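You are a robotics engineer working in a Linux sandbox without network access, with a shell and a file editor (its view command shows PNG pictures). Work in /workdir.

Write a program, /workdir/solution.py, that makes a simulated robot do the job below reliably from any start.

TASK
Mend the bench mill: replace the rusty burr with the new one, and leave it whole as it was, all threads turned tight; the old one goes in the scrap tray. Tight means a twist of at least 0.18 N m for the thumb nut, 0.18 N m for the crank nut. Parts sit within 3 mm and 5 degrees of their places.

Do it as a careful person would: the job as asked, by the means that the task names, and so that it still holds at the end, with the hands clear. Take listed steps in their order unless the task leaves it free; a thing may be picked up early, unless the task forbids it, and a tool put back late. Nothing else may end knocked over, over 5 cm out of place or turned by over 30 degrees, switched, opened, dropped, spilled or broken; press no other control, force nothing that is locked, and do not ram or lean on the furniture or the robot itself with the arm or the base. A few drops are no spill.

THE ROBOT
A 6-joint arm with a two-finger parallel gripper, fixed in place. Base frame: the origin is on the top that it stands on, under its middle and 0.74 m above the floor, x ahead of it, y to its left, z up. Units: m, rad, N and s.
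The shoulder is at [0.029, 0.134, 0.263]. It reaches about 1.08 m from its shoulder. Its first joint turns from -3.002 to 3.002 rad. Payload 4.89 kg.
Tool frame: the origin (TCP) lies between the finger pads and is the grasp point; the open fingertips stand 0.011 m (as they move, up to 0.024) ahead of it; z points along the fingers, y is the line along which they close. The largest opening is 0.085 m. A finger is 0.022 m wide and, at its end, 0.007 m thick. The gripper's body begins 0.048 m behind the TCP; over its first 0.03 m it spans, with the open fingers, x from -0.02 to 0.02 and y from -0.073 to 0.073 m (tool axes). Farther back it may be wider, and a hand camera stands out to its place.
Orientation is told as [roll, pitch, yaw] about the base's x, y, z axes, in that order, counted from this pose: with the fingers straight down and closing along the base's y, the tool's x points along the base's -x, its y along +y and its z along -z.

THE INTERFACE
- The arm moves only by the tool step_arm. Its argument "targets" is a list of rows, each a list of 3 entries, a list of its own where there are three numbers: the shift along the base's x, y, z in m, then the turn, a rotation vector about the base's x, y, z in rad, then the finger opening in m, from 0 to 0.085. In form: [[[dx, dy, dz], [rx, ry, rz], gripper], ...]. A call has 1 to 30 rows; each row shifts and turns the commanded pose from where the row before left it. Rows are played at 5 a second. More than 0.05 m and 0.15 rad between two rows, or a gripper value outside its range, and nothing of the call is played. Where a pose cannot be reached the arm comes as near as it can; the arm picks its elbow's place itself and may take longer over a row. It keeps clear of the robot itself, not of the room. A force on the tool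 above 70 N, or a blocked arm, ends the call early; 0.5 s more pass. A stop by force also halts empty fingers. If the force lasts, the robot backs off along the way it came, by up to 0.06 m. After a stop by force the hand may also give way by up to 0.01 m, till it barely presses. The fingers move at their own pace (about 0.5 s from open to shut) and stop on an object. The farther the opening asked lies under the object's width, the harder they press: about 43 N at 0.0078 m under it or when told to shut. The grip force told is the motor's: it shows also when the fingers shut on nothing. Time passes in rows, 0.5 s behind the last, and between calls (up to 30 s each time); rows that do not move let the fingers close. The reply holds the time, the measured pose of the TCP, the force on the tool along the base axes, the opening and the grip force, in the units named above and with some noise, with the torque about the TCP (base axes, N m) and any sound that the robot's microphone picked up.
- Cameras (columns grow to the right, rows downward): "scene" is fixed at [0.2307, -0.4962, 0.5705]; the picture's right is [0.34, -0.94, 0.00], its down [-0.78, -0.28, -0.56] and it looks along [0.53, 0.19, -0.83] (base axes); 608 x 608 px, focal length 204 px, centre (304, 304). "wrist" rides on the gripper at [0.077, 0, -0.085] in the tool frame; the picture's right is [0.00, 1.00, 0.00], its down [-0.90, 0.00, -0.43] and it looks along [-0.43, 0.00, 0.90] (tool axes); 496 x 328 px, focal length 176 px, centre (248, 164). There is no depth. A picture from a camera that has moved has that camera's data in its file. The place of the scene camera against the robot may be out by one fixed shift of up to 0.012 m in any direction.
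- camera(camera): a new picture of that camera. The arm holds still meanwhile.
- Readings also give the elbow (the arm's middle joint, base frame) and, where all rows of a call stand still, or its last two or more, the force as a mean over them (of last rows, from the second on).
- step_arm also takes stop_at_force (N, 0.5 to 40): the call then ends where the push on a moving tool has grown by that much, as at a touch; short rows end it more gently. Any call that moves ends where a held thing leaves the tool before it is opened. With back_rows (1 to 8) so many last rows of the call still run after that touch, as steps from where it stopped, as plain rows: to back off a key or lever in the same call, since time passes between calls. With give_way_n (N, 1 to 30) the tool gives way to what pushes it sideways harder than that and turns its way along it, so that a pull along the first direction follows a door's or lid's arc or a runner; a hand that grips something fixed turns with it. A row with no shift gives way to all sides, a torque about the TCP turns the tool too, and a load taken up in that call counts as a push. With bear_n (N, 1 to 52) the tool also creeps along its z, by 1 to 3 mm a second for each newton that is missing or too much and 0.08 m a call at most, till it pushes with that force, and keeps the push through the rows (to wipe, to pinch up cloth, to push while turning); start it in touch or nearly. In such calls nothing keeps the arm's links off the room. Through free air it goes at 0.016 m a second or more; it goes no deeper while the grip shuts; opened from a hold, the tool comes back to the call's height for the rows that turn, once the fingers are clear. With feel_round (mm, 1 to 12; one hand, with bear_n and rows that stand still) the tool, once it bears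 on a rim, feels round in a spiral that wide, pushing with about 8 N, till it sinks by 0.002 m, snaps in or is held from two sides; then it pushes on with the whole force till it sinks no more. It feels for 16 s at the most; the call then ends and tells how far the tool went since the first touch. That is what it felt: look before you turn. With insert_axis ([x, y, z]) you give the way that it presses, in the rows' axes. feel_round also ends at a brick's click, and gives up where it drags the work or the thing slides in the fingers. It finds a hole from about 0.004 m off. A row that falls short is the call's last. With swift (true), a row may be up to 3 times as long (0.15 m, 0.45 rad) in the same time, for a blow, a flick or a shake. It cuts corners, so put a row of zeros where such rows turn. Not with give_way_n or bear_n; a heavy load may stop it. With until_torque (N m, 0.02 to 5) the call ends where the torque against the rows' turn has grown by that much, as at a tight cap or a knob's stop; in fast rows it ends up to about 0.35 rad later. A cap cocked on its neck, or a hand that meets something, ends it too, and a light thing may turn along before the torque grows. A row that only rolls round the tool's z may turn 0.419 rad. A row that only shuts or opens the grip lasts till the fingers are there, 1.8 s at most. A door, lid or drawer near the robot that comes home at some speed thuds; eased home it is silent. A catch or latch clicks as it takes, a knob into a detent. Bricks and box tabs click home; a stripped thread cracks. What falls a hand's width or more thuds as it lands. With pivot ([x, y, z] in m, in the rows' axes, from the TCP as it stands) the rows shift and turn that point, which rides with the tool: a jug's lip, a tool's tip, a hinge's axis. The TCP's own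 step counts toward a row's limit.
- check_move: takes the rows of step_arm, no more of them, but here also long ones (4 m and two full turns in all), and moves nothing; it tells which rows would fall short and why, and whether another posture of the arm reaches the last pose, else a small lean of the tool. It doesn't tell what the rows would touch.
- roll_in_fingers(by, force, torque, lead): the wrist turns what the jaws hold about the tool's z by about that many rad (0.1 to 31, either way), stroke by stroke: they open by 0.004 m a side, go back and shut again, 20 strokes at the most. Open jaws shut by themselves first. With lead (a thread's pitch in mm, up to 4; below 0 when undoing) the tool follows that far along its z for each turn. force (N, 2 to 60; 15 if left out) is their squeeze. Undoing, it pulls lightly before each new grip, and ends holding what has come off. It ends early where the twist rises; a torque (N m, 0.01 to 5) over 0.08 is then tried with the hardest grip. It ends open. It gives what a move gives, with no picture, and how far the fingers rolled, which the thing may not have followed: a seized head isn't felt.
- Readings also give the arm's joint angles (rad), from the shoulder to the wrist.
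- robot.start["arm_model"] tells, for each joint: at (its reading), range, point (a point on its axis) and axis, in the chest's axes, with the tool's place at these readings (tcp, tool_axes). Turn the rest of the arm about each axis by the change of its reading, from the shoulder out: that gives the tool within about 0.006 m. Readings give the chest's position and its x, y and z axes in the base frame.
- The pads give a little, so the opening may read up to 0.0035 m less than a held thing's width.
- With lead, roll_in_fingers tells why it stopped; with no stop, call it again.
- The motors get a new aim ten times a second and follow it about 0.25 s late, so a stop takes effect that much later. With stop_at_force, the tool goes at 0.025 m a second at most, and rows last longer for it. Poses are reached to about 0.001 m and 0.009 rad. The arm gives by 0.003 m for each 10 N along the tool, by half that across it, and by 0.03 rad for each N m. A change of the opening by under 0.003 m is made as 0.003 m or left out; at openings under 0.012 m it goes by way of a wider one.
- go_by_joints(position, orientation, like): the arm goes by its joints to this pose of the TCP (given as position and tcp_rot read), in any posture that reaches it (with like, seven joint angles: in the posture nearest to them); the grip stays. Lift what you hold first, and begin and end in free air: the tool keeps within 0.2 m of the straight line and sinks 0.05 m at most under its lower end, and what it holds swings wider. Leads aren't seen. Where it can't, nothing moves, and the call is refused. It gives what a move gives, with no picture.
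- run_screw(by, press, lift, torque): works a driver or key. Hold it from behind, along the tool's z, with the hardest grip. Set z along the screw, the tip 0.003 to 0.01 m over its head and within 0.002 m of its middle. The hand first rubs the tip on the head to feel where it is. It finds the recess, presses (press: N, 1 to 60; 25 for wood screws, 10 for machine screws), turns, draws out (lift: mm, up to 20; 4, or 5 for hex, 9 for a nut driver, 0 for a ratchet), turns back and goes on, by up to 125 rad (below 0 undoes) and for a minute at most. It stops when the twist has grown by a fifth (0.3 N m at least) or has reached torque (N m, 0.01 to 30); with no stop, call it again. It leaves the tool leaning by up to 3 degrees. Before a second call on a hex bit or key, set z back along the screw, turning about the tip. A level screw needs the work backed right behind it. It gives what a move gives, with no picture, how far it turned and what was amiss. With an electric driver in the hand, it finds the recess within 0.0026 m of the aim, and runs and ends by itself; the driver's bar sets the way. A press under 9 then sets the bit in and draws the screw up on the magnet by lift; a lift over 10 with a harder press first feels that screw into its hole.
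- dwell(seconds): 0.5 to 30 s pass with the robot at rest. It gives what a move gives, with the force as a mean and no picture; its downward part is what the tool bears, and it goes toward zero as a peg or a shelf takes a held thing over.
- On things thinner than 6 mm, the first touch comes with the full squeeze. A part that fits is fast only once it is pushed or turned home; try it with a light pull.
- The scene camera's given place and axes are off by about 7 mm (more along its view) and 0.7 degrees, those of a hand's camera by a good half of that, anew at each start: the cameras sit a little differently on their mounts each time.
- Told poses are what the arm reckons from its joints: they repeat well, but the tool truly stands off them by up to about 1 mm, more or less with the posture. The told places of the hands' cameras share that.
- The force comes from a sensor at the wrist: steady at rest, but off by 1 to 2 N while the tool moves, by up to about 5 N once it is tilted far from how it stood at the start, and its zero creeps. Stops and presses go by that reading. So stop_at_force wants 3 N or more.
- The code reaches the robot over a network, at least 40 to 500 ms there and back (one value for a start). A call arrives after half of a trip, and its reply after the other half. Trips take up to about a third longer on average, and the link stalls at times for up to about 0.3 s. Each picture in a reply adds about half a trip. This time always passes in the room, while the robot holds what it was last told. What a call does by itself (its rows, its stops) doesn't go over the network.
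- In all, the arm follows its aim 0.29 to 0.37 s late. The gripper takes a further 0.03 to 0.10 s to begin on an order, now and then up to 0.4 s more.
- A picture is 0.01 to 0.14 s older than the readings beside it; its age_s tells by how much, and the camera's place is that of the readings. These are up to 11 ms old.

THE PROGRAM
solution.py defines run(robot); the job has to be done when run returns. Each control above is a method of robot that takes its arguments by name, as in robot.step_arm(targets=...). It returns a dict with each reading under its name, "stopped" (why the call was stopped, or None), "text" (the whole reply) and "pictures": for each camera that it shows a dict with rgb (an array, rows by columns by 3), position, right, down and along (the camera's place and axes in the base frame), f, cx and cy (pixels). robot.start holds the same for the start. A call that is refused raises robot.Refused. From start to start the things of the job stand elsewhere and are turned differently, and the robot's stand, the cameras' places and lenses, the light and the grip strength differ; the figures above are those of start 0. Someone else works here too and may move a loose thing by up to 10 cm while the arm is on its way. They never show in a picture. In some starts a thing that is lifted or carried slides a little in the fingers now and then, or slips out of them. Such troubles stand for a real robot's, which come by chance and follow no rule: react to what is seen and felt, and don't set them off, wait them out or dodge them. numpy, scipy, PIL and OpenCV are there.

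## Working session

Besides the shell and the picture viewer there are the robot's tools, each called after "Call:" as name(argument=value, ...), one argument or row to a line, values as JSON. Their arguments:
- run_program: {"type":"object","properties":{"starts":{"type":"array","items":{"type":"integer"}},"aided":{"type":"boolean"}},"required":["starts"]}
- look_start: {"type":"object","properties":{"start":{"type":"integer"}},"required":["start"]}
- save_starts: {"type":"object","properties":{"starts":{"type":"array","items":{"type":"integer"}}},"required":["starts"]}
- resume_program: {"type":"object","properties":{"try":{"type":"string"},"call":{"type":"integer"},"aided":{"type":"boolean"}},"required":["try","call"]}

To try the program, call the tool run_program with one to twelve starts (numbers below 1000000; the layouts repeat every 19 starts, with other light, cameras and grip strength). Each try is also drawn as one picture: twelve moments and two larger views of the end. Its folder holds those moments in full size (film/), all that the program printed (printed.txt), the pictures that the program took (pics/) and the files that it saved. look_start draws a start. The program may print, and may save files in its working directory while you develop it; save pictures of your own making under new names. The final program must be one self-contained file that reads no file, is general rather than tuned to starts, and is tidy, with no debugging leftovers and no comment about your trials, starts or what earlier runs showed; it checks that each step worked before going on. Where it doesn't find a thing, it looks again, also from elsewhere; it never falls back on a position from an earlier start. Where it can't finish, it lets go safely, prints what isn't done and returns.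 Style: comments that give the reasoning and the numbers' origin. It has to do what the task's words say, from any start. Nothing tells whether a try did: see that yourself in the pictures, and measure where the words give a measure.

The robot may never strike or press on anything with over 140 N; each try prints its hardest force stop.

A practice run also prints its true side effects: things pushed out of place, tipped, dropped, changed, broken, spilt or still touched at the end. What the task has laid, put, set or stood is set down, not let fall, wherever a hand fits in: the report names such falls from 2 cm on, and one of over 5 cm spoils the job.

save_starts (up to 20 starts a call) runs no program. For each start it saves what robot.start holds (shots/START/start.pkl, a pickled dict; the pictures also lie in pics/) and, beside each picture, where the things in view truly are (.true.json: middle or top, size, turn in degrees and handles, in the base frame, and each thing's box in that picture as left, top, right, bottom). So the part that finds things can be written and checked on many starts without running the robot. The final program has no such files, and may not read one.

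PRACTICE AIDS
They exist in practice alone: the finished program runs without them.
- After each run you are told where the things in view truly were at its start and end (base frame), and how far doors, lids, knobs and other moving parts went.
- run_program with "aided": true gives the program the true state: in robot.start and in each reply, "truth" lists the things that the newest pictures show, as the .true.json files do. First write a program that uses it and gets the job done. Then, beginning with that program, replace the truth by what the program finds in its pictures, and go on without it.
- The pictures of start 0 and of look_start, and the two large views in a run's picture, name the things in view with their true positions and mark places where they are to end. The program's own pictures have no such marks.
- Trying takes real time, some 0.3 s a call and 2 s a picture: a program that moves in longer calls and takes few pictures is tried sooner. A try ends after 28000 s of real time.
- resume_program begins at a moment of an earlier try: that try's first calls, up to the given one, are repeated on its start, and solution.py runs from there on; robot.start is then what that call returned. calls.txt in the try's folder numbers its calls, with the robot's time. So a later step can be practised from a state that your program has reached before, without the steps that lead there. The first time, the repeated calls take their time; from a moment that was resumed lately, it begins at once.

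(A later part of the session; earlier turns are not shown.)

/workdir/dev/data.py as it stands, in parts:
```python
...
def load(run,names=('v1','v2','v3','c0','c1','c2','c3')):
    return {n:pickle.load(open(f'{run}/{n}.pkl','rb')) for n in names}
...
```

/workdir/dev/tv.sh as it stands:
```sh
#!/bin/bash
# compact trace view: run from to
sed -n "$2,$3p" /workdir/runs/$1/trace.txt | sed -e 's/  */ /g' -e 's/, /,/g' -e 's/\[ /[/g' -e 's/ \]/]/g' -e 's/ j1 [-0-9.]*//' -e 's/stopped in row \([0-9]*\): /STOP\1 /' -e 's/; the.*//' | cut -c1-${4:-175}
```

```bash
cd /workdir && cat runs/017_start20/printed.txt; ls runs/017_start20/film; sed -n 155,170p runs/017_start20/calls.txt | cut -c1-400; dev/tv.sh 017_start20 258 480 150
```

```text
Trouble: the hopper slipped out of the fingers.
Trouble: the crank is not between the fingers as it should be.
Trouble: the crank slipped out of the fingers.
Trouble: the hand has no room at the crank.
Trouble: the hand has no room at the crank.
Not done four tries failed
sim end 926.2
00_0s.png
01_38s.png
02_67s.png
03_114s.png
04_163s.png
05_212s.png
06_296s.png
07_372s.png
08_523s.png
09_719s.png
10_800s.png
11_926s.png
155 440.2 s step_arm
156 442.2 s step_arm
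157 442.3 s camera
158 443.4 s step_arm
159 445.6 s step_arm
160 446.6 s step_arm
161 446.7 s check_move
162 450.7 s step_arm
163 451.8 s step_arm
164 454.0 s step_arm
165 455.3 s step_arm
166 461.7 s step_arm
167 461.8 s camera
168 465.3 s step_arm
169 465.4 s camera
170 465.5 s check_move
== put_on thumb nut
#218 547.2 go<travel [429.6 -312.3 249.2] [0.003,-0.002,-0.171] F [0.4,0.3,0.6] Mz -0.02 w 0.0851 
#219 PIC hover<put_on
 fit hover<put_on [500.9 -323.6 350.4] -> [500.62 -323.45 350.44] 0.94 
#221 550.7 go<travel [541.5 -484.5 86.4] [0.0,0.0,-0.286] F [-0.2,-0.3,0.7] Mz -0.01 w 0.0504 
#222 PIC pick<put_on
 search spot<pick [(1.0,[541.0,-482.0,0.0]),(0.54,[577.0,-378.0,0.0])]
 fit spot<pick [541.1 -482.1 0.] -> [541.67 -482.66 0.01] 0.64 
#223 552.2 go<pick [541.9 -483. 56.3] [0.0,-0.002,-0.286] F [-0.4,0.5,1.2] Mz 0.0 w 0.0403 
#224 553.1 go<go_height [541.9 -483.1 51.] [0.0,-0.002,-0.286] F [-0.1,-0.3,0.8] Mz -0.01 w 0.0403 
#225 555.1 feel_to<feel_to [541.6 -483. 26.3] [0.0,-0.002,-0.286] F [0.0,0.7,0.1] Mz -0.01 w 0.0403 stop_at_force 
#226 556.2 grasp<pick [541.6 -483. 26.4] [0.0,-0.002,-0.286] F [0.2,0.5,0.8] Mz -0.01 w 0.0256 
#227 558.0 pick<put_on [541.6 -483.1 26.2] [0.003,-0.003,1.28] F [-0.4,0.4,0.7] Mz -0.01 w 0.0403 
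#228 559.0 grasp<pick [541.6 -483. 26.2] [0.002,-0.004,1.281] F [-0.9,0.3,0.7] Mz 0.0 w 0.0256 
#229 562.1 go<travel [429.3 -312.2 150.5] [0.005,-0.002,0.614] F [-0.7,-0.1,0.1] Mz -0.01 w 0.0252 
#230 563.8 feel_to<feel_to [429.3 -312.5 135.7] [0.004,-0.002,0.614] F [-0.9,-0.5,-1.8] Mz -0.01 w 0.0239 stop_at_force STOP5 the force on the tool ch
#231 565.5 screw_down<put_on [429.3 -312.6 136.5] [0.004,-0.002,0.614] F [-0.8,-0.3,-0.2] Mz -0.02 w 0.0328 
#232 568.4 screw_down<put_on [429.3 -312.7 136.3] [0.002,-0.001,-0.948] F [-0.9,1.1,2.9] Mz 0.01 w 0.0239 until_torque 
#233 569.2 pull<screw_down [429.3 -312.7 136.3] [0.002,-0.001,-0.948] F [0.3,-0.7,-5.5] Mz 0.0 w 0.0239 
#234 571.7 screw_down<put_on [429.3 -312.7 136.2] [0.005,-0.002,0.618] F [-0.7,0.6,0.5] Mz -0.02 w 0.0331 
#235 574.1 screw_down<put_on [429.2 -312.5 136.] [0.002,-0.002,-0.953] F [-0.3,0.5,0.8] Mz 0.0 w 0.0239 until_torque 
#236 576.6 screw_down<put_on [429.3 -312.4 135.7] [0.007,-0.003,0.62] F [-0.9,0.8,0.9] Mz -0.02 w 0.0328 
#237 579.0 screw_down<put_on [429.4 -312.4 135.6] [0.003,-0.004,-0.955] F [-1.2,0.3,-0.2] Mz 0.01 w 0.0239 until_torque 
#238 581.3 screw_down<put_on [429.3 -312.4 135.3] [0.007,-0.005,0.616] F [-0.2,0.5,-0.3] Mz -0.02 w 0.0331 
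#239 584.1 screw_down<put_on [429.3 -312.4 135.2] [0.005,-0.005,-0.957] F [-0.2,0.6,0.3] Mz 0.01 w 0.0239 until_torque 
#240 586.4 screw_down<put_on [429.2 -312.5 135.3] [0.005,0.0,0.618] F [-0.4,-0.1,0.5] Mz -0.01 w 0.0328 
#241 588.8 screw_down<put_on [429.2 -312.6 135.1] [0.004,0.0,-0.951] F [-0.2,0.5,-0.2] Mz 0.01 w 0.0239 until_torque 
#242 591.1 screw_down<put_on [429.2 -312.6 135.] [0.007,-0.002,0.618] F [0.3,-0.1,0.9] Mz -0.01 w 0.0331 
#243 593.5 screw_down<put_on [429.1 -312.6 134.9] [0.005,-0.001,-0.95] F [-1.0,0.3,0.6] Mz 0.02 w 0.0239 until_torque 
#244 595.8 screw_down<put_on [429.2 -312.6 134.5] [0.009,-0.002,0.621] F [0.0,0.1,0.2] Mz -0.01 w 0.0328 
#245 598.3 screw_down<put_on [429.2 -312.6 134.4] [0.005,-0.002,-0.953] F [-0.3,0.5,0.2] Mz 0.0 w 0.0239 until_torque 
#246 600.5 screw_down<put_on [429.2 -312.7 134.2] [0.002,-0.005,0.621] F [-0.2,-0.1,-0.3] Mz -0.01 w 0.0331 
#247 603.0 screw_down<put_on [429.2 -312.6 134.1] [0.003,-0.004,-0.955] F [0.7,0.4,0.8] Mz 0.01 w 0.0239 until_torque 
#248 605.2 screw_down<put_on [429.3 -312.8 134.] [0.007,-0.005,0.618] F [-0.4,0.1,0.8] Mz -0.01 w 0.0328 
#249 607.7 screw_down<put_on [429.3 -312.3 134.] [0.004,-0.005,-0.951] F [-0.6,0.4,0.0] Mz 0.0 w 0.0239 until_torque 
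#250 609.9 screw_down<put_on [429.3 -312.6 133.9] [0.005,-0.004,0.618] F [-0.1,0.5,-0.1] Mz 0.0 w 0.0331 
#251 612.4 screw_down<put_on [429.3 -312.2 133.8] [0.002,-0.004,-0.953] F [0.0,0.7,0.0] Mz 0.02 w 0.0239 until_torque 
#252 614.6 screw_down<put_on [429.4 -312.5 133.8] [0.005,-0.005,0.62] F [-1.1,0.6,0.7] Mz -0.02 w 0.0328 
#253 617.0 screw_down<put_on [429.4 -312.4 133.7] [0.002,0.002,-0.953] F [-1.0,0.2,-0.1] Mz 0.01 w 0.0239 until_torque 
#254 619.3 screw_down<put_on [429.4 -312.4 133.5] [0.005,0.0,0.62] F [0.8,-0.2,0.1] Mz -0.01 w 0.0331 
#255 621.8 screw_down<put_on [429.3 -312.1 133.5] [0.004,0.0,-0.956] F [0.2,0.4,0.0] Mz 0.01 w 0.0239 until_torque 
#256 624.0 screw_down<put_on [429.3 -312.1 133.3] [0.007,0.0,0.62] F [0.2,0.0,0.1] Mz -0.02 w 0.0328 
#257 626.8 screw_down<put_on [429.3 -312.1 133.2] [0.004,0.0,-0.955] F [-0.6,-0.4,0.9] Mz 0.02 w 0.0239 until_torque 
#258 629.1 screw_down<put_on [429.4 -312.2 133.1] [0.008,-0.001,0.621] F [-0.4,-0.3,1.0] Mz 0.0 w 0.0331 
#259 631.5 screw_down<put_on [429.1 -312.4 132.8] [0.006,-0.002,-0.953] F [-0.2,-0.3,-0.3] Mz 0.02 w 0.0239 until_torque 
#260 633.8 screw_down<put_on [429.2 -312.1 132.1] [0.009,-0.003,0.622] F [-0.2,0.1,0.7] Mz -0.01 w 0.0328 
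#261 636.2 screw_down<put_on [429.1 -311.9 131.9] [0.007,-0.003,-0.955] F [-0.4,-0.4,0.2] Mz 0.02 w 0.0239 until_torque 
#262 638.5 screw_down<put_on [429.4 -312.2 131.9] [0.004,0.0,0.618] F [0.0,0.2,0.2] Mz -0.01 w 0.0331 
#263 641.3 screw_down<put_on [429.2 -311.9 131.8] [0.002,0.0,-0.956] F [-0.5,0.5,1.1] Mz 0.0 w 0.0239 until_torque 
#264 643.5 screw_down<put_on [429.3 -312.1 131.7] [0.004,-0.002,0.621] F [0.0,0.1,0.1] Mz -0.01 w 0.0328 
#265 646.4 screw_down<put_on [429.1 -312. 131.6] [0.004,-0.002,-0.955] F [-0.5,0.7,0.7] Mz 0.0 w 0.0239 until_torque 
#266 648.6 screw_down<put_on [429.2 -312.2 131.6] [0.005,-0.002,0.619] F [-0.4,0.0,0.4] Mz -0.01 w 0.0331 
#267 651.1 screw_down<put_on [429.1 -311.9 131.4] [0.002,-0.002,-0.958] F [-3.0,2.8,1.3] Mz 0.02 w 0.0239 until_torque 
#268 653.3 screw_down<put_on [429.4 -312.3 131.2] [0.005,-0.003,0.621] F [-1.1,0.1,0.5] Mz -0.01 w 0.0328 
#269 655.8 screw_down<put_on [429.3 -312. 130.8] [0.004,-0.003,-0.957] F [-2.9,3.4,0.8] Mz 0.02 w 0.0239 until_torque 
#270 658.0 screw_down<put_on [429.6 -312.4 130.7] [0.005,-0.003,0.62] F [-0.3,-0.2,0.6] Mz -0.02 w 0.0331 
#271 660.9 screw_down<put_on [429.3 -312. 130.4] [0.003,-0.004,-0.96] F [-2.5,1.8,0.3] Mz 0.02 w 0.0239 until_torque 
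#272 663.1 screw_down<put_on [429.6 -312.8 131.2] [0.005,-0.005,0.618] F [-0.4,-0.3,-0.1] Mz -0.01 w 0.0328 
#273 665.6 screw_down<put_on [428.9 -312. 130.9] [0.003,-0.004,-0.957] F [-2.6,2.2,1.6] Mz 0.01 w 0.0239 until_torque 
#274 667.8 screw_down<put_on [429.6 -312.7 131.] [0.005,-0.005,0.62] F [-0.8,0.0,0.5] Mz -0.01 w 0.0331 
#275 670.2 screw_down<put_on [429.1 -311.8 130.6] [0.004,0.0,-0.955] F [-2.5,2.6,1.0] Mz 0.02 w 0.0239 until_torque 
#276 672.7 screw_down<put_on [429.6 -312.5 131.] [0.005,-0.002,0.621] F [-0.6,0.5,0.6] Mz -0.01 w 0.0328 
#277 675.1 screw_down<put_on [429.3 -311.9 130.4] [0.005,0.0,-0.956] F [-2.8,2.4,0.6] Mz 0.01 w 0.0239 until_torque 
#278 677.4 screw_down<put_on [429.5 -312.5 131.3] [0.007,-0.004,0.623] F [-0.2,0.5,0.7] Mz -0.02 w 0.0331 
#279 680.0 screw_down<put_on [429.3 -311.7 131.3] [0.007,-0.002,-0.853] F [-0.7,1.0,1.1] Mz -0.18 w 0.0239 until_torque STOP8 the torque grew by the a
#280 680.8 tighten<put_on [429.3 -311.7 131.3] [0.005,-0.002,-0.89] F [0.3,1.3,0.8] Mz 0.15 w 0.0239 
#281 681.7 tighten<put_on [429.3 -311.6 131.3] [0.005,-0.002,-0.942] F [-0.7,-0.1,1.5] Mz 0.19 w 0.0239 
#282 682.5 tighten<put_on [429.3 -311.7 131.2] [0.006,-0.002,-0.991] F [-0.7,0.0,0.9] Mz 0.22 w 0.0239 
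#283 685.0 tighten<put_on [428.7 -311.6 130.1] [0.007,-0.003,0.625] F [-0.7,0.5,0.1] Mz -0.02 w 0.0331 
#284 686.6 grasp<tighten [429. -312. 130.4] [0.005,-0.004,0.619] F [-0.5,0.6,0.0] Mz -0.08 w 0.0239 
#285 687.5 tighten<put_on [429. -311.9 130.4] [0.005,-0.005,0.585] F [-0.6,0.4,-0.1] Mz 0.26 w 0.0239 
#286 688.3 tighten<put_on [429. -311.9 130.3] [0.005,-0.005,0.536] F [-1.0,1.0,0.1] Mz 0.31 w 0.0239 
#287 689.1 tighten<put_on [429. -311.9 130.3] [0.005,-0.005,0.532] F [-1.2,1.5,1.3] Mz 0.17 w 0.0239 
#288 690.0 tighten<put_on [429.1 -311.9 130.3] [0.004,-0.005,0.487] F [-0.3,0.3,0.9] Mz 0.34 w 0.0239 
#289 690.8 tighten<put_on [429.1 -311.9 130.3] [0.004,-0.005,0.483] F [-0.7,0.5,0.8] Mz 0.16 w 0.0239 
#290 691.7 tighten<put_on [429.1 -311.8 130.3] [0.004,-0.005,0.441] F [-0.3,0.8,1.6] Mz 0.39 w 0.0239 
#291 692.5 tighten<put_on [429.1 -311.8 130.3] [0.004,-0.007,0.436] F [-0.6,0.2,0.9] Mz 0.35 w 0.0239 
#292 693.6 release<put_on [429.2 -311.9 130.3] [0.012,-0.003,0.426] F [-0.2,0.4,0.8] Mz -0.02 w 0.04 
#293 694.8 go<go_height [428.6 -311. 250.5] [0.0,0.002,0.426] F [-0.5,-0.6,0.2] Mz -0.02 w 0.04 
== put_on thumb nut
#294 697.5 go<travel [570.7 -336.7 249.7] [0.0,-0.004,-0.166] F [-0.2,0.6,0.2] Mz -0.01 w 0.0848 
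#295 PIC hover<put_on ('bench mill',[0.5,-0.325,0.089],-10.0,0) ('thumb nut',[0.429,-0.312,0.112],-41.0,0)
 fit hover<put_on [500.6 -323.4 350.4] -> [500.86 -323.38 349.98] 1.00 
#297 700.5 go<travel [600.6 -464.4 86.4] [0.002,0.003,-0.37] F [-0.1,0.4,1.0] Mz 0.0 w 0.05 
#298 PIC pick<put_on
 search spot<pick [(1.0,[601.0,-462.0,0.0]),(0.54,[575.0,-380.0,0.0])]
 fit spot<pick [601.1 -462.1 0.] -> [601.74 -462.61 0.01] 0.60 
#299 702.1 go<pick [601.4 -462.7 55.9] [0.002,0.002,-0.37] F [-0.2,0.5,0.9] Mz -0.01 w 0.04 
#300 702.9 go<go_height [601.6 -462.6 51.5] [0.002,0.003,-0.37] F [0.0,-0.3,0.7] Mz -0.01 w 0.04 
#301 705.0 feel_to<feel_to [601.6 -463. 26.9] [0.002,0.002,-0.37] F [-0.9,0.9,0.1] Mz 0.0 w 0.04 stop_at_force 
#302 706.0 grasp<pick [601.6 -462.9 26.9] [0.002,0.002,-0.37] F [-1.1,0.9,0.4] Mz -0.01 w 0.0259 
#303 707.9 pick<put_on [601.2 -462.4 26.6] [0.002,-0.002,1.204] F [-0.8,0.0,0.9] Mz -0.01 w 0.0409 
#304 709.1 grasp<pick [601.5 -462.6 26.4] [0.002,-0.002,1.203] F [-0.9,0.4,0.5] Mz -0.02 w 0.0259 
#305 712.4 go<travel [571.2 -336.9 150.2] [-0.002,0.0,0.628] F [-0.6,0.4,-0.2] Mz 0.0 w 0.0259 
#306 714.0 feel_to<feel_to [570.8 -337. 136.3] [0.0,0.0,0.628] F [-0.6,0.4,0.7] Mz -0.01 w 0.0259 stop_at_force STOP5 the force on the tool changed by
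#307 715.7 screw_down<put_on [570.8 -337. 136.2] [0.0,0.0,0.618] F [-0.9,0.0,0.5] Mz -0.01 w 0.0324 
#308 718.6 screw_down<put_on [570.8 -337.2 136.] [-0.002,0.0,-0.956] F [-0.1,0.3,2.9] Mz 0.02 w 0.0259 until_torque 
#309 719.4 pull<screw_down [570.8 -337.2 136.1] [-0.002,0.0,-0.956] F [1.2,-0.9,-5.0] Mz -0.04 w 0.0259 
#310 722.1 screw_down<put_on [570.9 -337.2 135.9] [0.002,0.0,0.619] F [-0.3,-0.2,0.4] Mz -0.01 w 0.0324 
#311 724.9 screw_down<put_on [570.8 -337.2 136.1] [0.0,0.0,-0.958] F [-0.8,0.4,0.7] Mz 0.01 w 0.0259 until_torque 
#312 727.2 screw_down<put_on [570.9 -337.1 135.8] [0.004,-0.002,0.621] F [-0.4,0.6,1.0] Mz -0.02 w 0.0324 
#313 729.6 screw_down<put_on [571. -336.9 135.7] [0.001,-0.002,-0.956] F [-0.7,0.4,-0.2] Mz 0.02 w 0.0259 until_torque 
#314 731.9 screw_down<put_on [571. -336.9 135.5] [-0.003,-0.003,0.62] F [-0.7,-0.4,1.1] Mz -0.02 w 0.0324 
#315 734.3 screw_down<put_on [571. -336.9 135.4] [-0.004,-0.002,-0.958] F [-1.1,1.0,0.1] Mz 0.02 w 0.0259 until_torque 
#316 736.6 screw_down<put_on [570.6 -337.7 135.] [0.0,-0.002,0.614] F [0.2,0.1,-0.1] Mz -0.02 w 0.0324 
#317 739.4 screw_down<put_on [570.5 -336.3 134.9] [-0.002,0.0,-0.956] F [-3.0,3.3,0.9] Mz 0.02 w 0.0259 until_torque 
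#318 741.6 screw_down<put_on [571.2 -337.2 134.9] [-0.001,0.0,0.616] F [0.0,0.7,-0.3] Mz -0.02 w 0.0324 
#319 744.5 screw_down<put_on [571. -336.9 134.7] [-0.002,0.0,-0.957] F [-0.8,0.7,-0.1] Mz 0.0 w 0.0259 until_torque 
#320 746.7 screw_down<put_on [571.1 -336.9 134.5] [0.002,0.0,0.616] F [-0.4,0.8,0.3] Mz -0.02 w 0.0324 
#321 749.3 screw_down<put_on [571. -336.9 134.4] [0.0,-0.002,-0.955] F [-0.4,0.3,0.4] Mz 0.0 w 0.0259 until_torque 
#322 751.5 screw_down<put_on [570.9 -337.1 134.2] [0.003,-0.002,0.613] F [-0.4,0.0,0.1] Mz -0.01 w 0.0324 
#323 754.0 screw_down<put_on [570.8 -337.2 134.] [0.002,-0.002,-0.955] F [-0.9,0.2,0.3] Mz 0.01 w 0.0259 until_torque 
#324 756.2 screw_down<put_on [570.9 -337.1 133.8] [0.005,-0.002,0.618] F [-0.3,0.3,0.7] Mz -0.01 w 0.0324 
#325 758.7 screw_down<put_on [570.9 -337.2 133.7] [-0.003,0.0,-0.955] F [-0.1,0.6,0.3] Mz 0.01 w 0.0259 until_torque 
#326 760.9 screw_down<put_on [570.5 -337.7 133.5] [0.0,0.0,0.616] F [-0.6,-0.1,0.3] Mz -0.01 w 0.0324 
#327 763.4 screw_down<put_on [570.5 -336.2 133.1] [-0.003,0.001,-0.956] F [-2.1,4.0,0.5] Mz 0.01 w 0.0259 until_torque 
#328 765.4 screw_down<put_on [571.1 -337.4 133.4] [0.0,0.002,0.618] F [-0.9,0.9,0.8] Mz -0.02 w 0.0324 
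#329 767.8 screw_down<put_on [570.8 -336.7 133.4] [-0.002,0.003,-0.96] F [-3.2,3.2,1.2] Mz 0.01 w 0.0259 until_torque 
#330 770.1 screw_down<put_on [571.2 -337.5 133.1] [0.002,0.003,0.614] F [-1.4,-0.5,0.4] Mz -0.02 w 0.0324 
#331 772.9 screw_down<put_on [570.9 -337.1 133.] [0.0,0.004,-0.953] F [-0.8,0.7,0.3] Mz 0.01 w 0.0259 until_torque 
#332 775.2 screw_down<put_on [570.9 -337.2 132.7] [0.002,0.002,0.618] F [-0.9,0.3,0.8] Mz -0.02 w 0.0324 
#333 778.0 screw_down<put_on [571.1 -336.9 132.7] [0.0,0.002,-0.955] F [0.4,0.6,0.8] Mz 0.01 w 0.0259 until_torque 
#334 780.3 screw_down<put_on [571. -336.9 132.5] [0.003,0.0,0.618] F [-0.5,0.3,0.7] Mz -0.01 w 0.0324 
#335 782.7 screw_down<put_on [571.1 -336.9 132.3] [-0.003,0.0,-0.955] F [-0.6,0.9,0.2] Mz -0.01 w 0.0259 until_torque 
#336 785.0 screw_down<put_on [570.6 -337.2 131.9] [0.0,0.0,0.618] F [-0.7,-0.2,0.9] Mz -0.01 w 0.0324 
#337 787.4 screw_down<put_on [570.5 -336.5 131.9] [-0.002,0.0,-0.962] F [-2.2,3.0,1.4] Mz 0.01 w 0.0259 until_torque 
#338 789.6 screw_down<put_on [571.3 -337.6 131.5] [0.002,0.0,0.618] F [-0.3,-0.1,0.4] Mz -0.03 w 0.0324 
#339 792.5 screw_down<put_on [571. -336.6 131.5] [0.0,0.002,-0.958] F [-3.7,3.5,1.2] Mz 0.02 w 0.0259 until_torque 
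#340 794.7 screw_down<put_on [571.1 -336.8 131.4] [-0.003,-0.002,0.616] F [-1.1,0.4,-0.3] Mz -0.01 w 0.0324 
#341 797.3 screw_down<put_on [571.1 -336.7 131.3] [-0.003,0.0,-0.958] F [-0.5,1.1,0.2] Mz 0.01 w 0.0259 until_torque 
#342 799.5 screw_down<put_on [570.9 -337. 131.1] [-0.002,-0.002,0.614] F [-0.3,0.3,0.1] Mz -0.01 w 0.0324 
#343 802.0 screw_down<put_on [570.8 -336.4 130.8] [-0.003,0.0,-0.958] F [-3.2,4.0,0.7] Mz 0.01 w 0.0259 until_torque 
#344 804.2 screw_down<put_on [571.2 -337.6 130.8] [0.0,0.0,0.616] F [-0.1,-0.3,0.0] Mz -0.01 w 0.0324 
#345 806.7 screw_down<put_on [570.8 -336.6 130.3] [0.001,-0.002,-0.956] F [-0.3,0.5,0.2] Mz -0.01 w 0.0259 until_torque 
#346 808.9 screw_down<put_on [571.1 -337.3 130.5] [-0.003,-0.003,0.618] F [-0.1,1.2,0.9] Mz -0.02 w 0.0337 
#347 811.4 screw_down<put_on [571. -336.6 130.2] [-0.002,0.003,-0.956] F [0.0,5.5,0.2] Mz 0.01 w 0.0259 until_torque 
#348 814.0 screw_down<put_on [570.9 -337.8 130.4] [0.002,0.004,0.614] F [-0.7,0.5,0.2] Mz -0.01 w 0.0337 
#349 816.5 screw_down<put_on [570.8 -336.1 129.8] [0.002,0.006,-0.957] F [-3.0,3.3,1.2] Mz 0.01 w 0.0259 until_torque 
#350 818.7 screw_down<put_on [570.9 -337.7 130.4] [0.001,-0.002,0.618] F [-0.3,1.1,1.0] Mz -0.02 w 0.0337 
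#351 821.5 screw_down<put_on [570.7 -336.1 130.4] [0.002,0.002,-0.956] F [-0.2,5.7,1.7] Mz 0.01 w 0.0259 until_torque 
#352 824.2 screw_down<put_on [570.8 -337.4 130.1] [-0.003,-0.002,0.614] F [-0.1,0.7,0.2] Mz -0.01 w 0.0324 
#353 826.7 screw_down<put_on [571. -336.2 129.9] [-0.003,0.0,-0.948] F [-0.7,5.7,0.9] Mz 0.02 w 0.0259 until_torque 
#354 829.3 screw_down<put_on [571.3 -337.7 130.5] [0.0,0.0,0.618] F [-0.7,0.2,0.8] Mz -0.01 w 0.0324 
#355 832.0 screw_down<put_on [571. -336.4 130.] [0.002,0.002,-0.923] F [-0.8,0.9,1.2] Mz -0.13 w 0.0259 until_torque STOP8 the torque grew by the amou
#356 832.9 tighten<put_on [571. -336.4 130.] [0.0,0.002,-0.963] F [-0.9,0.2,0.7] Mz 0.14 w 0.0259 
#357 835.1 tighten<put_on [571. -336.5 130.5] [0.004,0.002,0.621] F [-0.4,0.9,0.6] Mz -0.01 w 0.0324 
#358 836.1 grasp<tighten [571.1 -336.6 130.5] [0.002,0.002,0.621] F [0.4,-0.2,1.6] Mz -0.03 w 0.0259 
#359 837.0 tighten<put_on [571.1 -336.5 130.5] [0.002,0.002,0.58] F [0.8,-0.5,0.8] Mz 0.16 w 0.0259 
#360 837.8 tighten<put_on [571.1 -336.5 130.5] [0.002,0.002,0.529] F [-0.5,0.5,1.6] Mz 0.18 w 0.0259 
#361 838.7 tighten<put_on [571.2 -336.5 130.4] [0.002,0.002,0.476] F [-0.7,0.8,0.3] Mz 0.23 w 0.0259 
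#362 839.5 tighten<put_on [571.2 -336.5 130.4] [0.0,0.002,0.426] F [0.0,0.7,0.4] Mz 0.18 w 0.0259 
#363 840.4 tighten<put_on [571.2 -336.5 130.4] [0.0,0.002,0.378] F [-0.1,1.1,0.1] Mz 0.15 w 0.0256 
#364 841.2 tighten<put_on [571.2 -336.5 130.4] [0.0,0.002,0.323] F [-1.0,0.5,0.9] Mz 0.07 w 0.0256 
#365 842.1 tighten<put_on [571.2 -336.5 130.4] [0.0,0.002,0.276] F [0.3,0.6,0.2] Mz 0.04 w 0.0252 
#366 842.9 tighten<put_on [571.2 -336.5 130.3] [0.0,0.002,0.22] F [-0.4,1.0,0.2] Mz -0.01 w 0.0252 
#367 843.8 tighten<put_on [571.2 -336.5 130.3] [0.0,0.002,0.173] F [-0.5,0.9,0.5] Mz -0.05 w 0.0248 
#368 844.6 tighten<put_on [571.2 -336.5 130.3] [0.0,0.002,0.124] F [-1.1,1.2,1.5] Mz -0.02 w 0.0245 
#369 845.5 tighten<put_on [571.3 -336.5 130.3] [0.0,0.002,0.079] F [-0.4,0.5,0.5] Mz 0.23 w 0.0239 
#370 846.3 tighten<put_on [571.1 -336.4 130.3] [-0.002,0.0,0.031] F [1.9,-1.4,0.1] Mz 0.26 w 0.0239 
#371 847.1 tighten<put_on [571.2 -336.4 130.3] [-0.002,0.0,-0.014] F [-0.7,1.3,1.0] Mz 0.37 w 0.0239 
#372 848.0 tighten<put_on [571.2 -336.5 130.3] [-0.002,0.0,-0.021] F [-0.8,2.0,1.8] Mz 0.31 w 0.0239 
#373 849.0 release<put_on [571.2 -336.5 130.3] [-0.002,0.0,-0.03] F [-0.5,1.2,0.6] Mz -0.02 w 0.04 
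#374 850.3 go<go_height [570.6 -335.9 250.5] [-0.004,-0.002,-0.03] F [-0.2,0.9,0.7] Mz -0.03 w 0.04 
== put_on crank
#375 854.8 go<travel [500.6 -323.1 250.] [0.002,-0.002,-1.744] F [0.3,0.7,0.3] Mz -0.02 w 0.0851 
#376 PIC hover<put_on ('bench mill',[0.5,-0.324,0.089],-10.0,0) ('grinding cone',[0.501,-0.324,0.086],-10.0,0) ('burr',[0.501,-0.323,0.087],-13.0,0) (
 fit hover<put_on [500.9 -323.4 350.] -> [501. -323.12 350.01] 0.95 
#378 859.6 go<travel [520.9 -183.8 84.6] [-0.002,-0.004,3.007] F [-0.5,0.6,1.2] Mz -0.01 w 0.0472 
#379 PIC pick<put_on
 search spot<pick [(1.0,[527.0,-184.0,80.0]),(0.87,[549.0,-184.0,85.0])]
 fit spot<pick [527.1 -184.1 80.] -> [522.89 -183.26 80.] 1.00 
#380 861.1 go<pick [522.1 -183.1 54.8] [-0.002,-0.002,2.974] F [-0.8,0.8,1.3] Mz -0.01 w 0.0373 
#381 862.0 go<go_height [522.4 -183.3 50.1] [-0.002,-0.002,2.974] F [0.3,0.6,0.8] Mz 0.0 w 0.0373 
#382 864.0 feel_to<feel_to [522.2 -183.2 25.2] [-0.002,-0.002,2.974] F [-0.1,1.3,0.4] Mz -0.01 w 0.0373 stop_at_force 
#383 865.5 grasp<pick [522.3 -183.2 25.2] [-0.002,-0.002,2.973] F [-0.2,1.1,0.4] Mz -0.02 w 0.022 
#384 872.1 go<travel [507.8 -278.4 217.8] [0.0,0.002,-0.155] F [-0.4,1.5,-0.7] Mz -0.02 w 0.022 
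#385 875.6 go<travel [500.1 -326. 214.6] [0.0,-0.002,1.422] F [0.0,0.0,0.8] Mz 0.0 w 0.022 
#386 PIC see_between_fingers<put_on ('mill crank',[0.503,-0.284,0.208],86.0,0)
 fit see_between_fingers<put_on [500.5 -326. 351.5] -> [500.53 -326.01 351.51] 0.00 
!! TROUBLE the crank is not between the fingers as it should be
#387 877.9 feel_to<feel_to [500. -326. 245.1] [0.0,-0.002,1.421] F [-0.4,0.4,-0.4] Mz -0.02 w 0.022 stop_at_force 
#388 878.8 go<go_height [500. -326. 250.] [0.0,-0.002,1.421] F [0.1,0.2,-0.4] Mz -0.03 w 0.022 
#390 885.5 go<travel [483.7 -183.8 250.1] [-0.002,0.002,-2.237] F [-0.3,0.4,1.0] Mz -0.01 w 0.022 
#391 888.1 go<travel [481.3 -163.8 69.9] [0.0,0.005,-2.763] F [-0.2,0.6,0.1] Mz -0.01 w 0.022 
#392 891.5 feel_to<feel_to [481.7 -163.8 24.9] [0.0,0.005,-2.763] F [-0.2,0.5,1.5] Mz -0.02 w 0.022 stop_at_force STOP14 the force on the tool changed
#393 892.6 set_down<park [481.7 -163.8 24.8] [0.0,0.005,-2.763] F [0.2,0.4,0.7] Mz -0.01 w 0.0367 
#394 893.6 go<go_height [481.5 -163.9 75.2] [0.0,0.005,-2.763] F [0.6,0.8,0.5] Mz -0.02 w 0.0367 
#395 897.3 go<travel [500.5 -323.5 250.] [-0.002,0.004,-1.745] F [-0.1,0.1,0.3] Mz -0.01 w 0.0851 
#396 PIC hover<put_on ('mill crank',[0.444,-0.183,0.019],-154.0,0)
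 fit hover<put_on [501. -323.1 350.] -> [501.24 -322.63 350.] 0.92 
#398 901.5 go<travel [480.2 -164.7 85.] [-0.002,-0.002,-2.762] F [-0.2,0.7,0.9] Mz -0.01 w 0.0472 
#399 PIC pick<put_on
 search spot<pick [(1.0,[485.0,-162.0,115.0]),(1.0,[507.0,-160.0,110.0])]
 fit spot<pick [485.1 -162.1 115.] -> [482.54 -162.72 115.] 1.00 
#400 903.1 go<pick [481.5 -162.9 55.3] [-0.002,-0.002,-2.705] F [-1.0,0.5,0.4] Mz -0.01 w 0.0373 
#401 903.9 go<go_height [481.7 -162.9 50.1] [-0.002,-0.002,-2.705] F [0.2,0.5,1.1] Mz 0.0 w 0.0373 
#402 906.0 feel_to<feel_to [481.5 -162.9 24.8] [-0.002,-0.002,-2.705] F [-0.6,-0.3,0.2] Mz 0.0 w 0.0373 stop_at_force 
#403 907.0 grasp<pick [481.5 -162.9 24.9] [-0.002,-0.002,-2.705] F [-0.6,-0.2,0.3] Mz -0.01 w 0.022 
#404 908.9 go<travel [482.1 -165.4 218.1] [-0.002,0.0,-2.649] F [-0.5,-0.1,0.0] Mz -0.01 w 0.0124 STOP7 the held thing left the tool
!! TROUBLE the crank slipped out of the fingers
#405 909.9 recover<persist [482.1 -165.6 218.2] [-0.002,0.0,-2.649] F [-0.3,0.1,-0.2] Mz -0.02 w 0.0265 
#406 912.2 feel_to<feel_to [482.2 -165.3 248.1] [-0.002,0.002,-2.649] F [-0.6,1.1,0.2] Mz -0.03 w 0.0265 stop_at_force 
#407 913.0 go<go_height [482.1 -165.5 250.1] [-0.002,0.002,-2.649] F [-0.1,0.7,0.7] Mz -0.03 w 0.0265 
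#408 916.3 go<travel [501. -322.2 250.1] [0.004,0.002,-1.749] F [-0.4,0.8,0.5] Mz -0.02 w 0.0851 
#409 PIC hover<put_on ('mill crank',[0.503,-0.151,0.019],-155.0,0)
 fit hover<put_on [501.2 -322.6 350.] -> [500.92 -322.78 349.76] 0.87 
#410 919.2 go<travel [514.7 -81.3 299.3] [0.0,-0.004,-1.941] F [-0.7,0.5,1.3] Mz -0.01 w 0.0851 
#411 PIC look_at<lookouts
 search spot<find [(1.0,[546.0,-131.0,115.0]),(0.7,[548.0,-153.0,95.0])]
 fit spot<find [546.1 -131.4 115.] -> [542.3 -136.27 115.] 0.75 
!! TROUBLE the hand has no room at the crank
#412 920.2 recover<persist [514.7 -81.5 299.3] [-0.002,-0.004,-1.941] F [-0.9,0.5,1.2] Mz -0.01 w 0.0851 
#413 922.5 feel_to<feel_to [514.9 -81.6 329.9] [0.0,-0.004,-1.941] F [-0.5,0.8,0.4] Mz -0.02 w 0.0851 stop_at_force 
#414 923.3 go<go_height [514.9 -81.6 329.8] [-0.002,-0.004,-1.941] F [-0.3,0.6,0.5] Mz -0.02 w 0.0851 
#415 926.2 go<travel [501.8 -323.1 250.7] [-0.002,0.007,-1.752] F [-1.0,-0.2,0.6] Mz -0.01 w 0.0851 
#416 PIC hover<put_on
 fit hover<put_on [500.9 -322.8 349.8] -> [501.1 -322.8 350.05] 0.98 
!! TROUBLE the hand has no room at the crank
!! TROUBLE four tries failed
```

View /workdir/runs/017_start20/film.png

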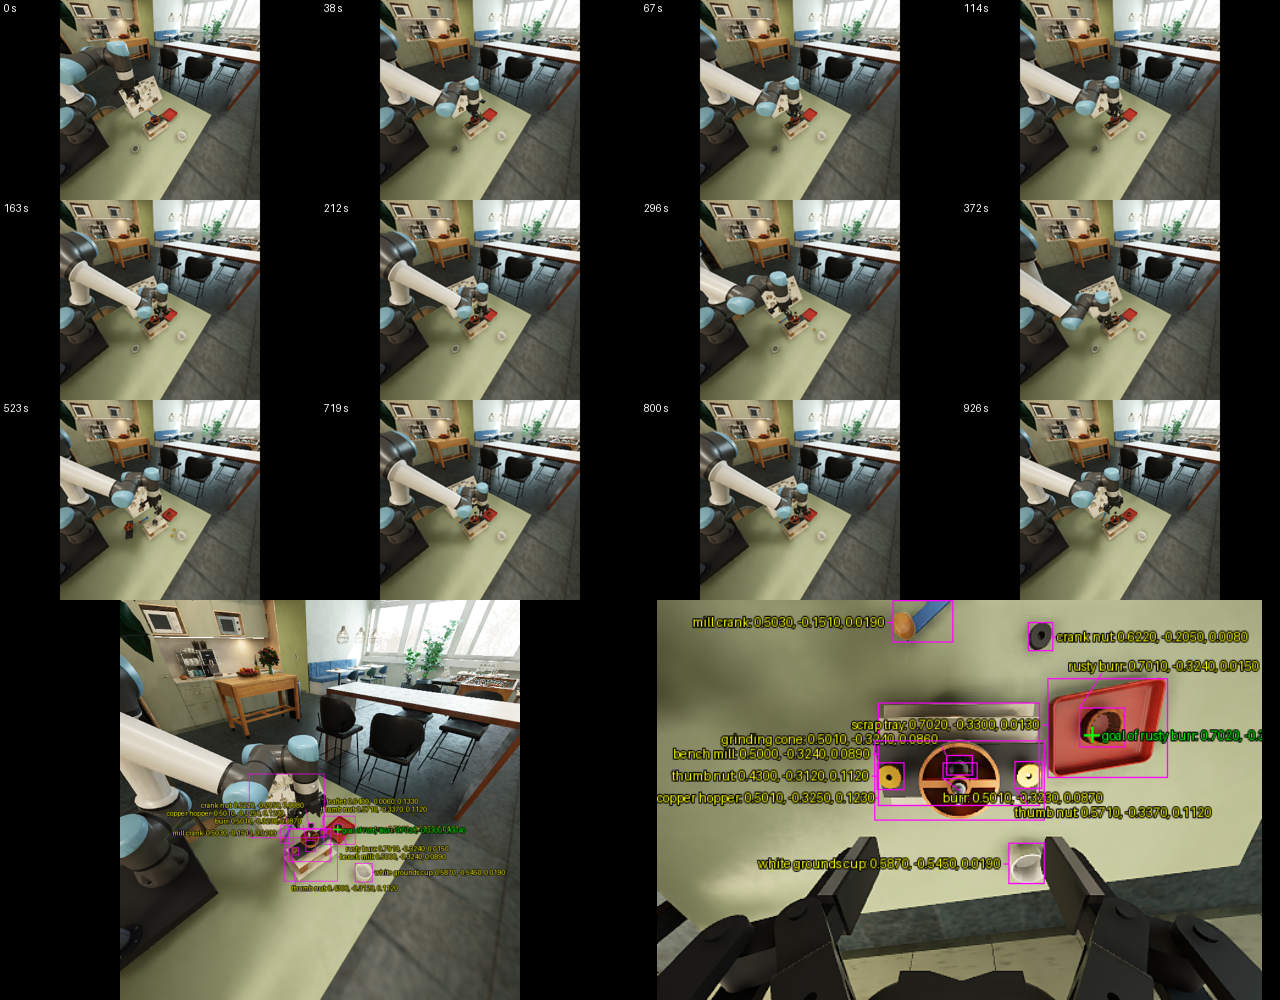

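```bash
cd /workdir && ls runs/017_start20 | grep -v pkl; ls runs/017_start20/*.pkl runs/017_start24/*.pkl | xargs -n1 basename | tr '\n' ' '; cat dev/mont.py dev/data.py; grep -n "^==\|^!!" runs/017_start24/trace.txt; dev/tv.sh 017_start20 71 86 200
```

```text
calls.txt
film
film.png
pics
printed.txt
solution.py
trace.txt
p0002.pkl p0004.pkl p0006.pkl p0008.pkl p0010.pkl p0012.pkl p0014.pkl p0016.pkl p0051.pkl p0055.pkl p0065.pkl p0109.pkl p0153.pkl p0157.pkl p0167.pkl p0169.pkl p0172.pkl p0176.pkl p0186.pkl p0189.pkl p0195.pkl p0204.pkl p0207.pkl p0213.pkl p0219.pkl p0222.pkl p0295.pkl p0298.pkl p0376.pkl p0379.pkl p0386.pkl p0396.pkl p0399.pkl p0409.pkl p0411.pkl p0416.pkl p0002.pkl p0004.pkl p0006.pkl p0008.pkl p0010.pkl p0012.pkl p0014.pkl p0016.pkl p0050.pkl p0054.pkl p0064.pkl p0108.pkl p0152.pkl p0156.pkl p0166.pkl p0169.pkl p0173.pkl p0183.pkl p0186.pkl p0192.pkl p0198.pkl p0201.pkl p0208.pkl p0214.pkl p0217.pkl p0290.pkl p0293.pkl p0302.pkl p0305.pkl p0307.pkl p0310.pkl p0389.pkl p0392.pkl p0398.pkl p0407.pkl p0410.pkl p0416.pkl p0425.pkl p0428.pkl p0430.pkl p0433.pkl p0436.pkl p0442.pkl p0451.pkl p0454.pkl p0460.pkl import sys
from PIL import Image, ImageDraw
def mont(files,out,cols=2,scale=2,crop=None):
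    ims=[]
    for f in files:
        im=Image.open(f).convert('RGB')
        if crop: im=im.crop(crop)
        im=im.resize((int(im.width*scale),int(im.height*scale)),Image.LANCZOS)
        ImageDraw.Draw(im).text((3,3),'/'.join(f.split('/')[-3:]),fill='yellow'); ims.append(im)
    w=max(i.width for i in ims);h=max(i.height for i in ims)
    W=Image.new('RGB',(w*cols,h*((len(ims)+cols-1)//cols)))
    for k,im in enumerate(ims): W.paste(im,(w*(k%cols),h*(k//cols)))
    W.save(out)
if __name__=='__main__':
    crop=None if sys.argv[3]=='-' else tuple(map(int,sys.argv[3].split(',')))
    mont(sys.argv[4:],'/tmp/m.png',int(sys.argv[1]),float(sys.argv[2]),crop)
import pickle,glob,numpy as np
def load(run,names=('v1','v2','v3','c0','c1','c2','c3')):
    return {n:pickle.load(open(f'{run}/{n}.pkl','rb')) for n in names}
def th(d,name):
    for r in d.values():
        t=r['truth']; t=t['things'] if isinstance(t,dict) else t
        o=[o for o in t if o['name']==name]
        if o: return o
RUNS=sorted(glob.glob('/workdir/runs/015_*')+[])
1:== survey
35:== take_off crank nut
70:== take_off crank
86:== take_off thumb nut
131:== take_off thumb nut
176:== take_off hopper
192:== take_off rusty burr
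211:== put_on new burr
230:== put_on hopper
250:== put_on thumb nut
329:== put_on thumb nut
341:!! TROUBLE the fingers did not find the thumb nut
436:== put_on crank
451:!! TROUBLE the crank is not between the fingers as it should be
472:!! TROUBLE the crank is not between the fingers as it should be
506:!! TROUBLE the crank is not between the fingers as it should be
527:!! TROUBLE the crank is not between the fingers as it should be
528:!! TROUBLE four tries failed
== take_off crank
#50 132.8 go<travel [501.4 -324.2 249.7] [-0.004,0.0,-1.74] F [0.4,0.2,0.5] Mz 0.0 w 0.0851 
#51 PIC hover<take_off ('mill crank',[0.507,-0.282,0.168],82.0,7) ('crank nut',[0.622,-0.205,0.008],57.0,0)
 fit hover<take_off [501.9 -324.2 350.5] -> [501.37 -324.23 350.45] 0.98 
#52 134.2 go<reach_in [500.7 -323.4 249.9] [-0.004,0.0,-1.74] F [0.0,0.1,0.4] Mz 0.0 w 0.0367 
#53 135.2 go<go_height [501.2 -323.7 203.6] [-0.004,0.0,-1.74] F [-0.2,0.0,0.5] Mz -0.01 w 0.0364 
#54 137.3 feel_to<feel_to [500.9 -323.7 178.9] [-0.004,0.0,-1.74] F [-0.1,0.4,0.4] Mz 0.0 w 0.0364 stop_at_force 
#55 PIC see_between_fingers<take_off
 fit see_between_fingers<take_off [501.4 -324.2 350.5] -> [500.93 -327.13 350.45] 0.67 
#56 138.4 grasp<take_off [500.7 -323.7 179.] [-0.004,-0.002,-1.74] F [-1.1,0.4,0.5] Mz 0.0 w 0.022 
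#57 140.5 feel_to<feel_to [501. -323.7 205.2] [-0.004,-0.002,-1.74] F [-0.6,0.1,-0.6] Mz -0.01 w 0.022 stop_at_force 
#58 141.3 go<go_height [500.8 -323.7 214.5] [-0.004,-0.002,-1.74] F [-0.1,0.7,-0.8] Mz -0.02 w 0.022 
#60 145.8 go<travel [520.6 -183.2 69.8] [0.0,-0.002,-0.133] F [0.1,0.1,0.1] Mz 0.01 w 0.022 
#61 149.2 feel_to<feel_to [520.6 -184.1 24.3] [0.0,0.0,-0.134] F [-0.2,0.1,1.6] Mz 0.01 w 0.022 stop_at_force STOP14 the force on the tool changed by as much as was asked
#62 150.3 set_down<park [520.6 -184.1 24.3] [0.0,0.0,-0.134] F [-0.3,0.2,0.7] Mz 0.0 w 0.0373 
#63 151.3 go<go_height [520.6 -183.8 75.] [-0.002,-0.002,-0.134] F [0.0,-0.4,0.2] Mz -0.01 w 0.0373 
```

```bash
cd /workdir && cat > dev/pm.py <<'E'
# python3 dev/pm.py cols scale crop|- run:n run:n ...  -> /tmp/m.png from pkl pictures
import sys,pickle,numpy as np
from PIL import Image, ImageDraw
cols,scale=int(sys.argv[1]),float(sys.argv[2]); crop=None if sys.argv[3]=='-' else tuple(map(int,sys.argv[3].split(',')))
ims=[]
for a in sys.argv[4:]:
    r,n=a.split(':'); d=pickle.load(open(f'/workdir/runs/{r}/p{int(n):04d}.pkl','rb'))
    im=Image.fromarray(np.asarray(d['pictures']['wrist']['rgb'],np.uint8))
    if crop: im=im.crop(crop)
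    im=im.resize((int(im.width*scale),int(im.height*scale)),Image.BICUBIC); ImageDraw.Draw(im).text((3,3),a,fill='yellow'); ims.append(im)
w,h=ims[0].size; W=Image.new('RGB',(w*cols,h*((len(ims)+cols-1)//cols)))
for k,im in enumerate(ims): W.paste(im,(w*(k%cols),h*(k//cols)))
W.save('/tmp/m.png')
E
python3 dev/pm.py 3 1.3 100,0,400,328 017_start20:51 017_start20:55 017_start20:379 017_start20:386 017_start20:399 017_start24:398; dev/tv.sh 017_start24 329 345; dev/tv.sh 017_start24 436 452
```

```text
== put_on thumb nut
#289 755.1 go<travel [547. -343.7 249.7] [0.0,-0.002,0.426] F [-0.1,-0.4,0.2] Mz 0.06 w 0.0851 
#290 PIC hover<put_on ('bench mill',[0.48,-0.372,0.089],23.0,0) ('grinding cone',[0.48,-0.372,0.086],23.0,0) ('copper hopper',[0.48,-0.372,0.123],23.0,0) ('thumb nut',[0.414,-
 fit hover<put_on [481.8 -372.3 23.7] -> [480.94 -371.94 23.49] 1.00 
#292 758.8 go<travel [601.9 -492.7 86.3] [0.002,-0.001,0.132] F [0.6,-0.1,0.4] Mz 0.02 w 0.0499 
#293 PIC pick<put_on
 search spot<pick [(1.0,[602.0,-491.0,0.0]),(0.57,[582.0,-345.0,0.0])]
 fit spot<pick [601.9 -490.7 0.] -> [604.43 -491.26 0.] 0.52 
#294 760.7 go<pick [604.1 -491.3 56.] [0.0,-0.001,0.132] F [0.7,-0.4,0.1] Mz 0.04 w 0.04 
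#295 761.7 go<go_height [604. -491.2 51.1] [0.0,-0.001,0.132] F [0.5,-0.6,0.1] Mz 0.03 w 0.04 
#296 763.8 feel_to<feel_to [604.4 -491.4 26.9] [0.0,-0.001,0.132] F [-0.4,0.3,0.2] Mz 0.06 w 0.04 stop_at_force 
#297 765.0 grasp<pick [604.4 -491.4 26.8] [0.0,-0.001,0.132] F [-0.1,0.5,0.2] Mz 0.05 w 0.0147 
!! TROUBLE the fingers did not find the thumb nut
#298 766.2 recover<persist [604.4 -491.3 26.8] [0.0,-0.001,0.132] F [-0.3,0.5,0.4] Mz 0.06 w 0.0288 
#299 768.6 feel_to<feel_to [603.9 -491.2 56.3] [0.0,-0.001,0.132] F [0.2,-0.5,0.1] Mz 0.02 w 0.0288 stop_at_force 
#300 770.4 go<go_height [604. -491.7 249.9] [0.0,-0.001,0.132] F [0.6,-0.5,0.1] Mz 0.02 w 0.0291 
#301 773.2 go<travel [546.2 -343.5 249.4] [-0.002,0.002,0.41] F [0.8,-0.9,0.4] Mz 0.05 w 0.0851 
== put_on crank
#388 958.0 go<travel [481.9 -371.9 250.] [0.002,-0.004,-1.159] F [0.3,-0.7,0.1] Mz 0.05 w 0.0848 
#389 PIC hover<put_on ('burr',[0.48,-0.372,0.087],-141.0,0) ('thumb nut',[0.546,-0.344,0.112],144.0,0)
 fit hover<put_on [481.7 -371.9 23.5] -> [481.08 -371.4 23.68] 0.93 
#391 961.7 go<travel [381.6 -272.6 85.] [0.0,0.002,-1.031] F [0.3,-0.1,0.4] Mz 0.05 w 0.0467 
#392 PIC pick<put_on
 search spot<pick [(1.0,[380.0,-275.0,25.0]),(0.67,[358.0,-281.0,10.0])]
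 fit spot<pick [379.9 -274.7 25.] -> [382.48 -272.99 25.] 1.00 
#393 962.9 go<pick [382.1 -272.6 55.2] [0.0,0.002,-1.127] F [-0.5,-0.2,0.6] Mz 0.04 w 0.0368 
#394 963.9 go<go_height [382.1 -272.6 49.5] [0.0,0.002,-1.126] F [0.2,-0.3,1.0] Mz 0.05 w 0.0368 
#395 966.1 feel_to<feel_to [382.3 -273. 24.9] [0.0,0.002,-1.126] F [-0.1,-0.4,0.6] Mz 0.06 w 0.0368 stop_at_force 
#396 967.3 grasp<pick [382.4 -273. 24.9] [0.0,0.002,-1.127] F [0.1,-0.3,0.5] Mz 0.04 w 0.0218 
#397 970.5 go<travel [481.7 -372.1 214.6] [0.0,0.0,-1.127] F [0.2,0.1,0.6] Mz 0.02 w 0.0218 
#398 PIC see_between_fingers<put_on ('mill crank',[0.458,-0.337,0.208],123.0,0)
 fit see_between_fingers<put_on [481.9 -372.2 25.2] -> [481.91 -372.2 25.18] 0.00 
!! TROUBLE the crank is not between the fingers as it should be
#399 973.1 feel_to<feel_to [482. -372.1 244.8] [0.0,0.0,-1.126] F [0.0,0.1,-1.1] Mz 0.01 w 0.0218 stop_at_force 
```

View /tmp/m.png

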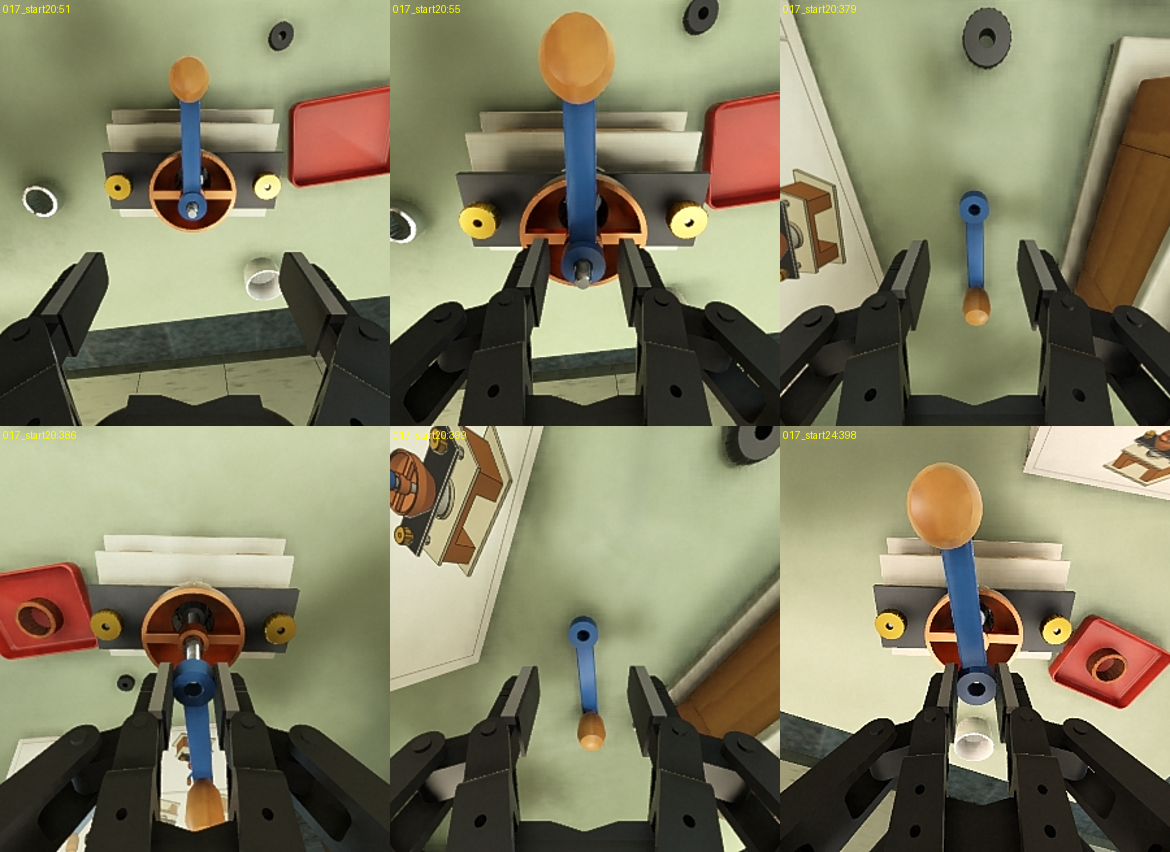

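```bash
cd /workdir && dev/tv.sh 017_start24 346 362 260; grep -o "('thumb nut',[^)]*)" <(sed 's/, /,/g' runs/017_start24/trace.txt) | uniq; python3 dev/pm.py 3 0.8 - 017_start24:293 017_start24:305 017_start24:307
```

```text
#302 PIC hover<put_on ('thumb nut',[0.645,-0.523,0.008],51.0,0)
 fit hover<put_on [480.9 -371.9 23.5] -> [481.65 -371.94 23.49] 1.00 
#304 777.3 go<travel [603.9 -491.7 85.9] [-0.004,0.004,0.135] F [0.0,0.4,0.4] Mz 0.04 w 0.0499 
#305 PIC pick<put_on
 search spot<pick [(0.63,[642.0,-517.0,0.0]),(0.51,[586.0,-341.0,0.0])]
#306 783.7 go<travel [664.5 -424.1 299.4] [0.0,0.0,-2.298] F [0.0,-1.0,0.2] Mz 0.04 w 0.0851 
#307 PIC look_at<lookouts
 search spot<find [(1.0,[646.0,-521.0,0.0]),(0.52,[568.0,-377.0,0.0])]
 fit spot<find [646.4 -521.3 0.] -> [646.07 -523.48 0.] 1.00 
#309 787.4 go<travel [646. -523.6 85.] [-0.002,0.0,-2.298] F [-0.1,-0.3,0.3] Mz 0.06 w 0.0499 
#310 PIC pick<put_on
 search spot<pick [(1.0,[646.0,-521.0,0.0]),(0.4,[570.0,-383.0,0.0])]
 fit spot<pick [646.1 -521.5 0.] -> [646.05 -522.27 0.] 0.68 
#311 789.2 go<pick [646.1 -522.8 56.2] [0.0,0.0,-2.29] F [0.1,-0.6,0.2] Mz 0.05 w 0.04 
#312 790.2 go<go_height [646.3 -522.8 51.1] [0.0,0.0,-2.29] F [0.1,-0.5,0.7] Mz 0.04 w 0.04 
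#313 792.4 feel_to<feel_to [646.2 -522.8 26.6] [0.0,0.0,-2.29] F [-0.2,-0.1,1.2] Mz 0.06 w 0.04 stop_at_force 
#314 793.6 grasp<pick [646.1 -522.7 26.6] [0.0,0.0,-2.29] F [-0.2,0.5,0.5] Mz 0.05 w 0.0259 
('thumb nut',[0.415,-0.402,0.112],24.0,0)
('thumb nut',[0.547,-0.344,0.112],24.0,0)
('thumb nut',[0.601,-0.492,0.008],51.0,0)
('thumb nut',[0.621,-0.273,0.008],40.0,0)
('thumb nut',[0.414,-0.401,0.112],10.0,0)
('thumb nut',[0.645,-0.523,0.008],51.0,0)
('thumb nut',[0.546,-0.344,0.112],144.0,0)
```

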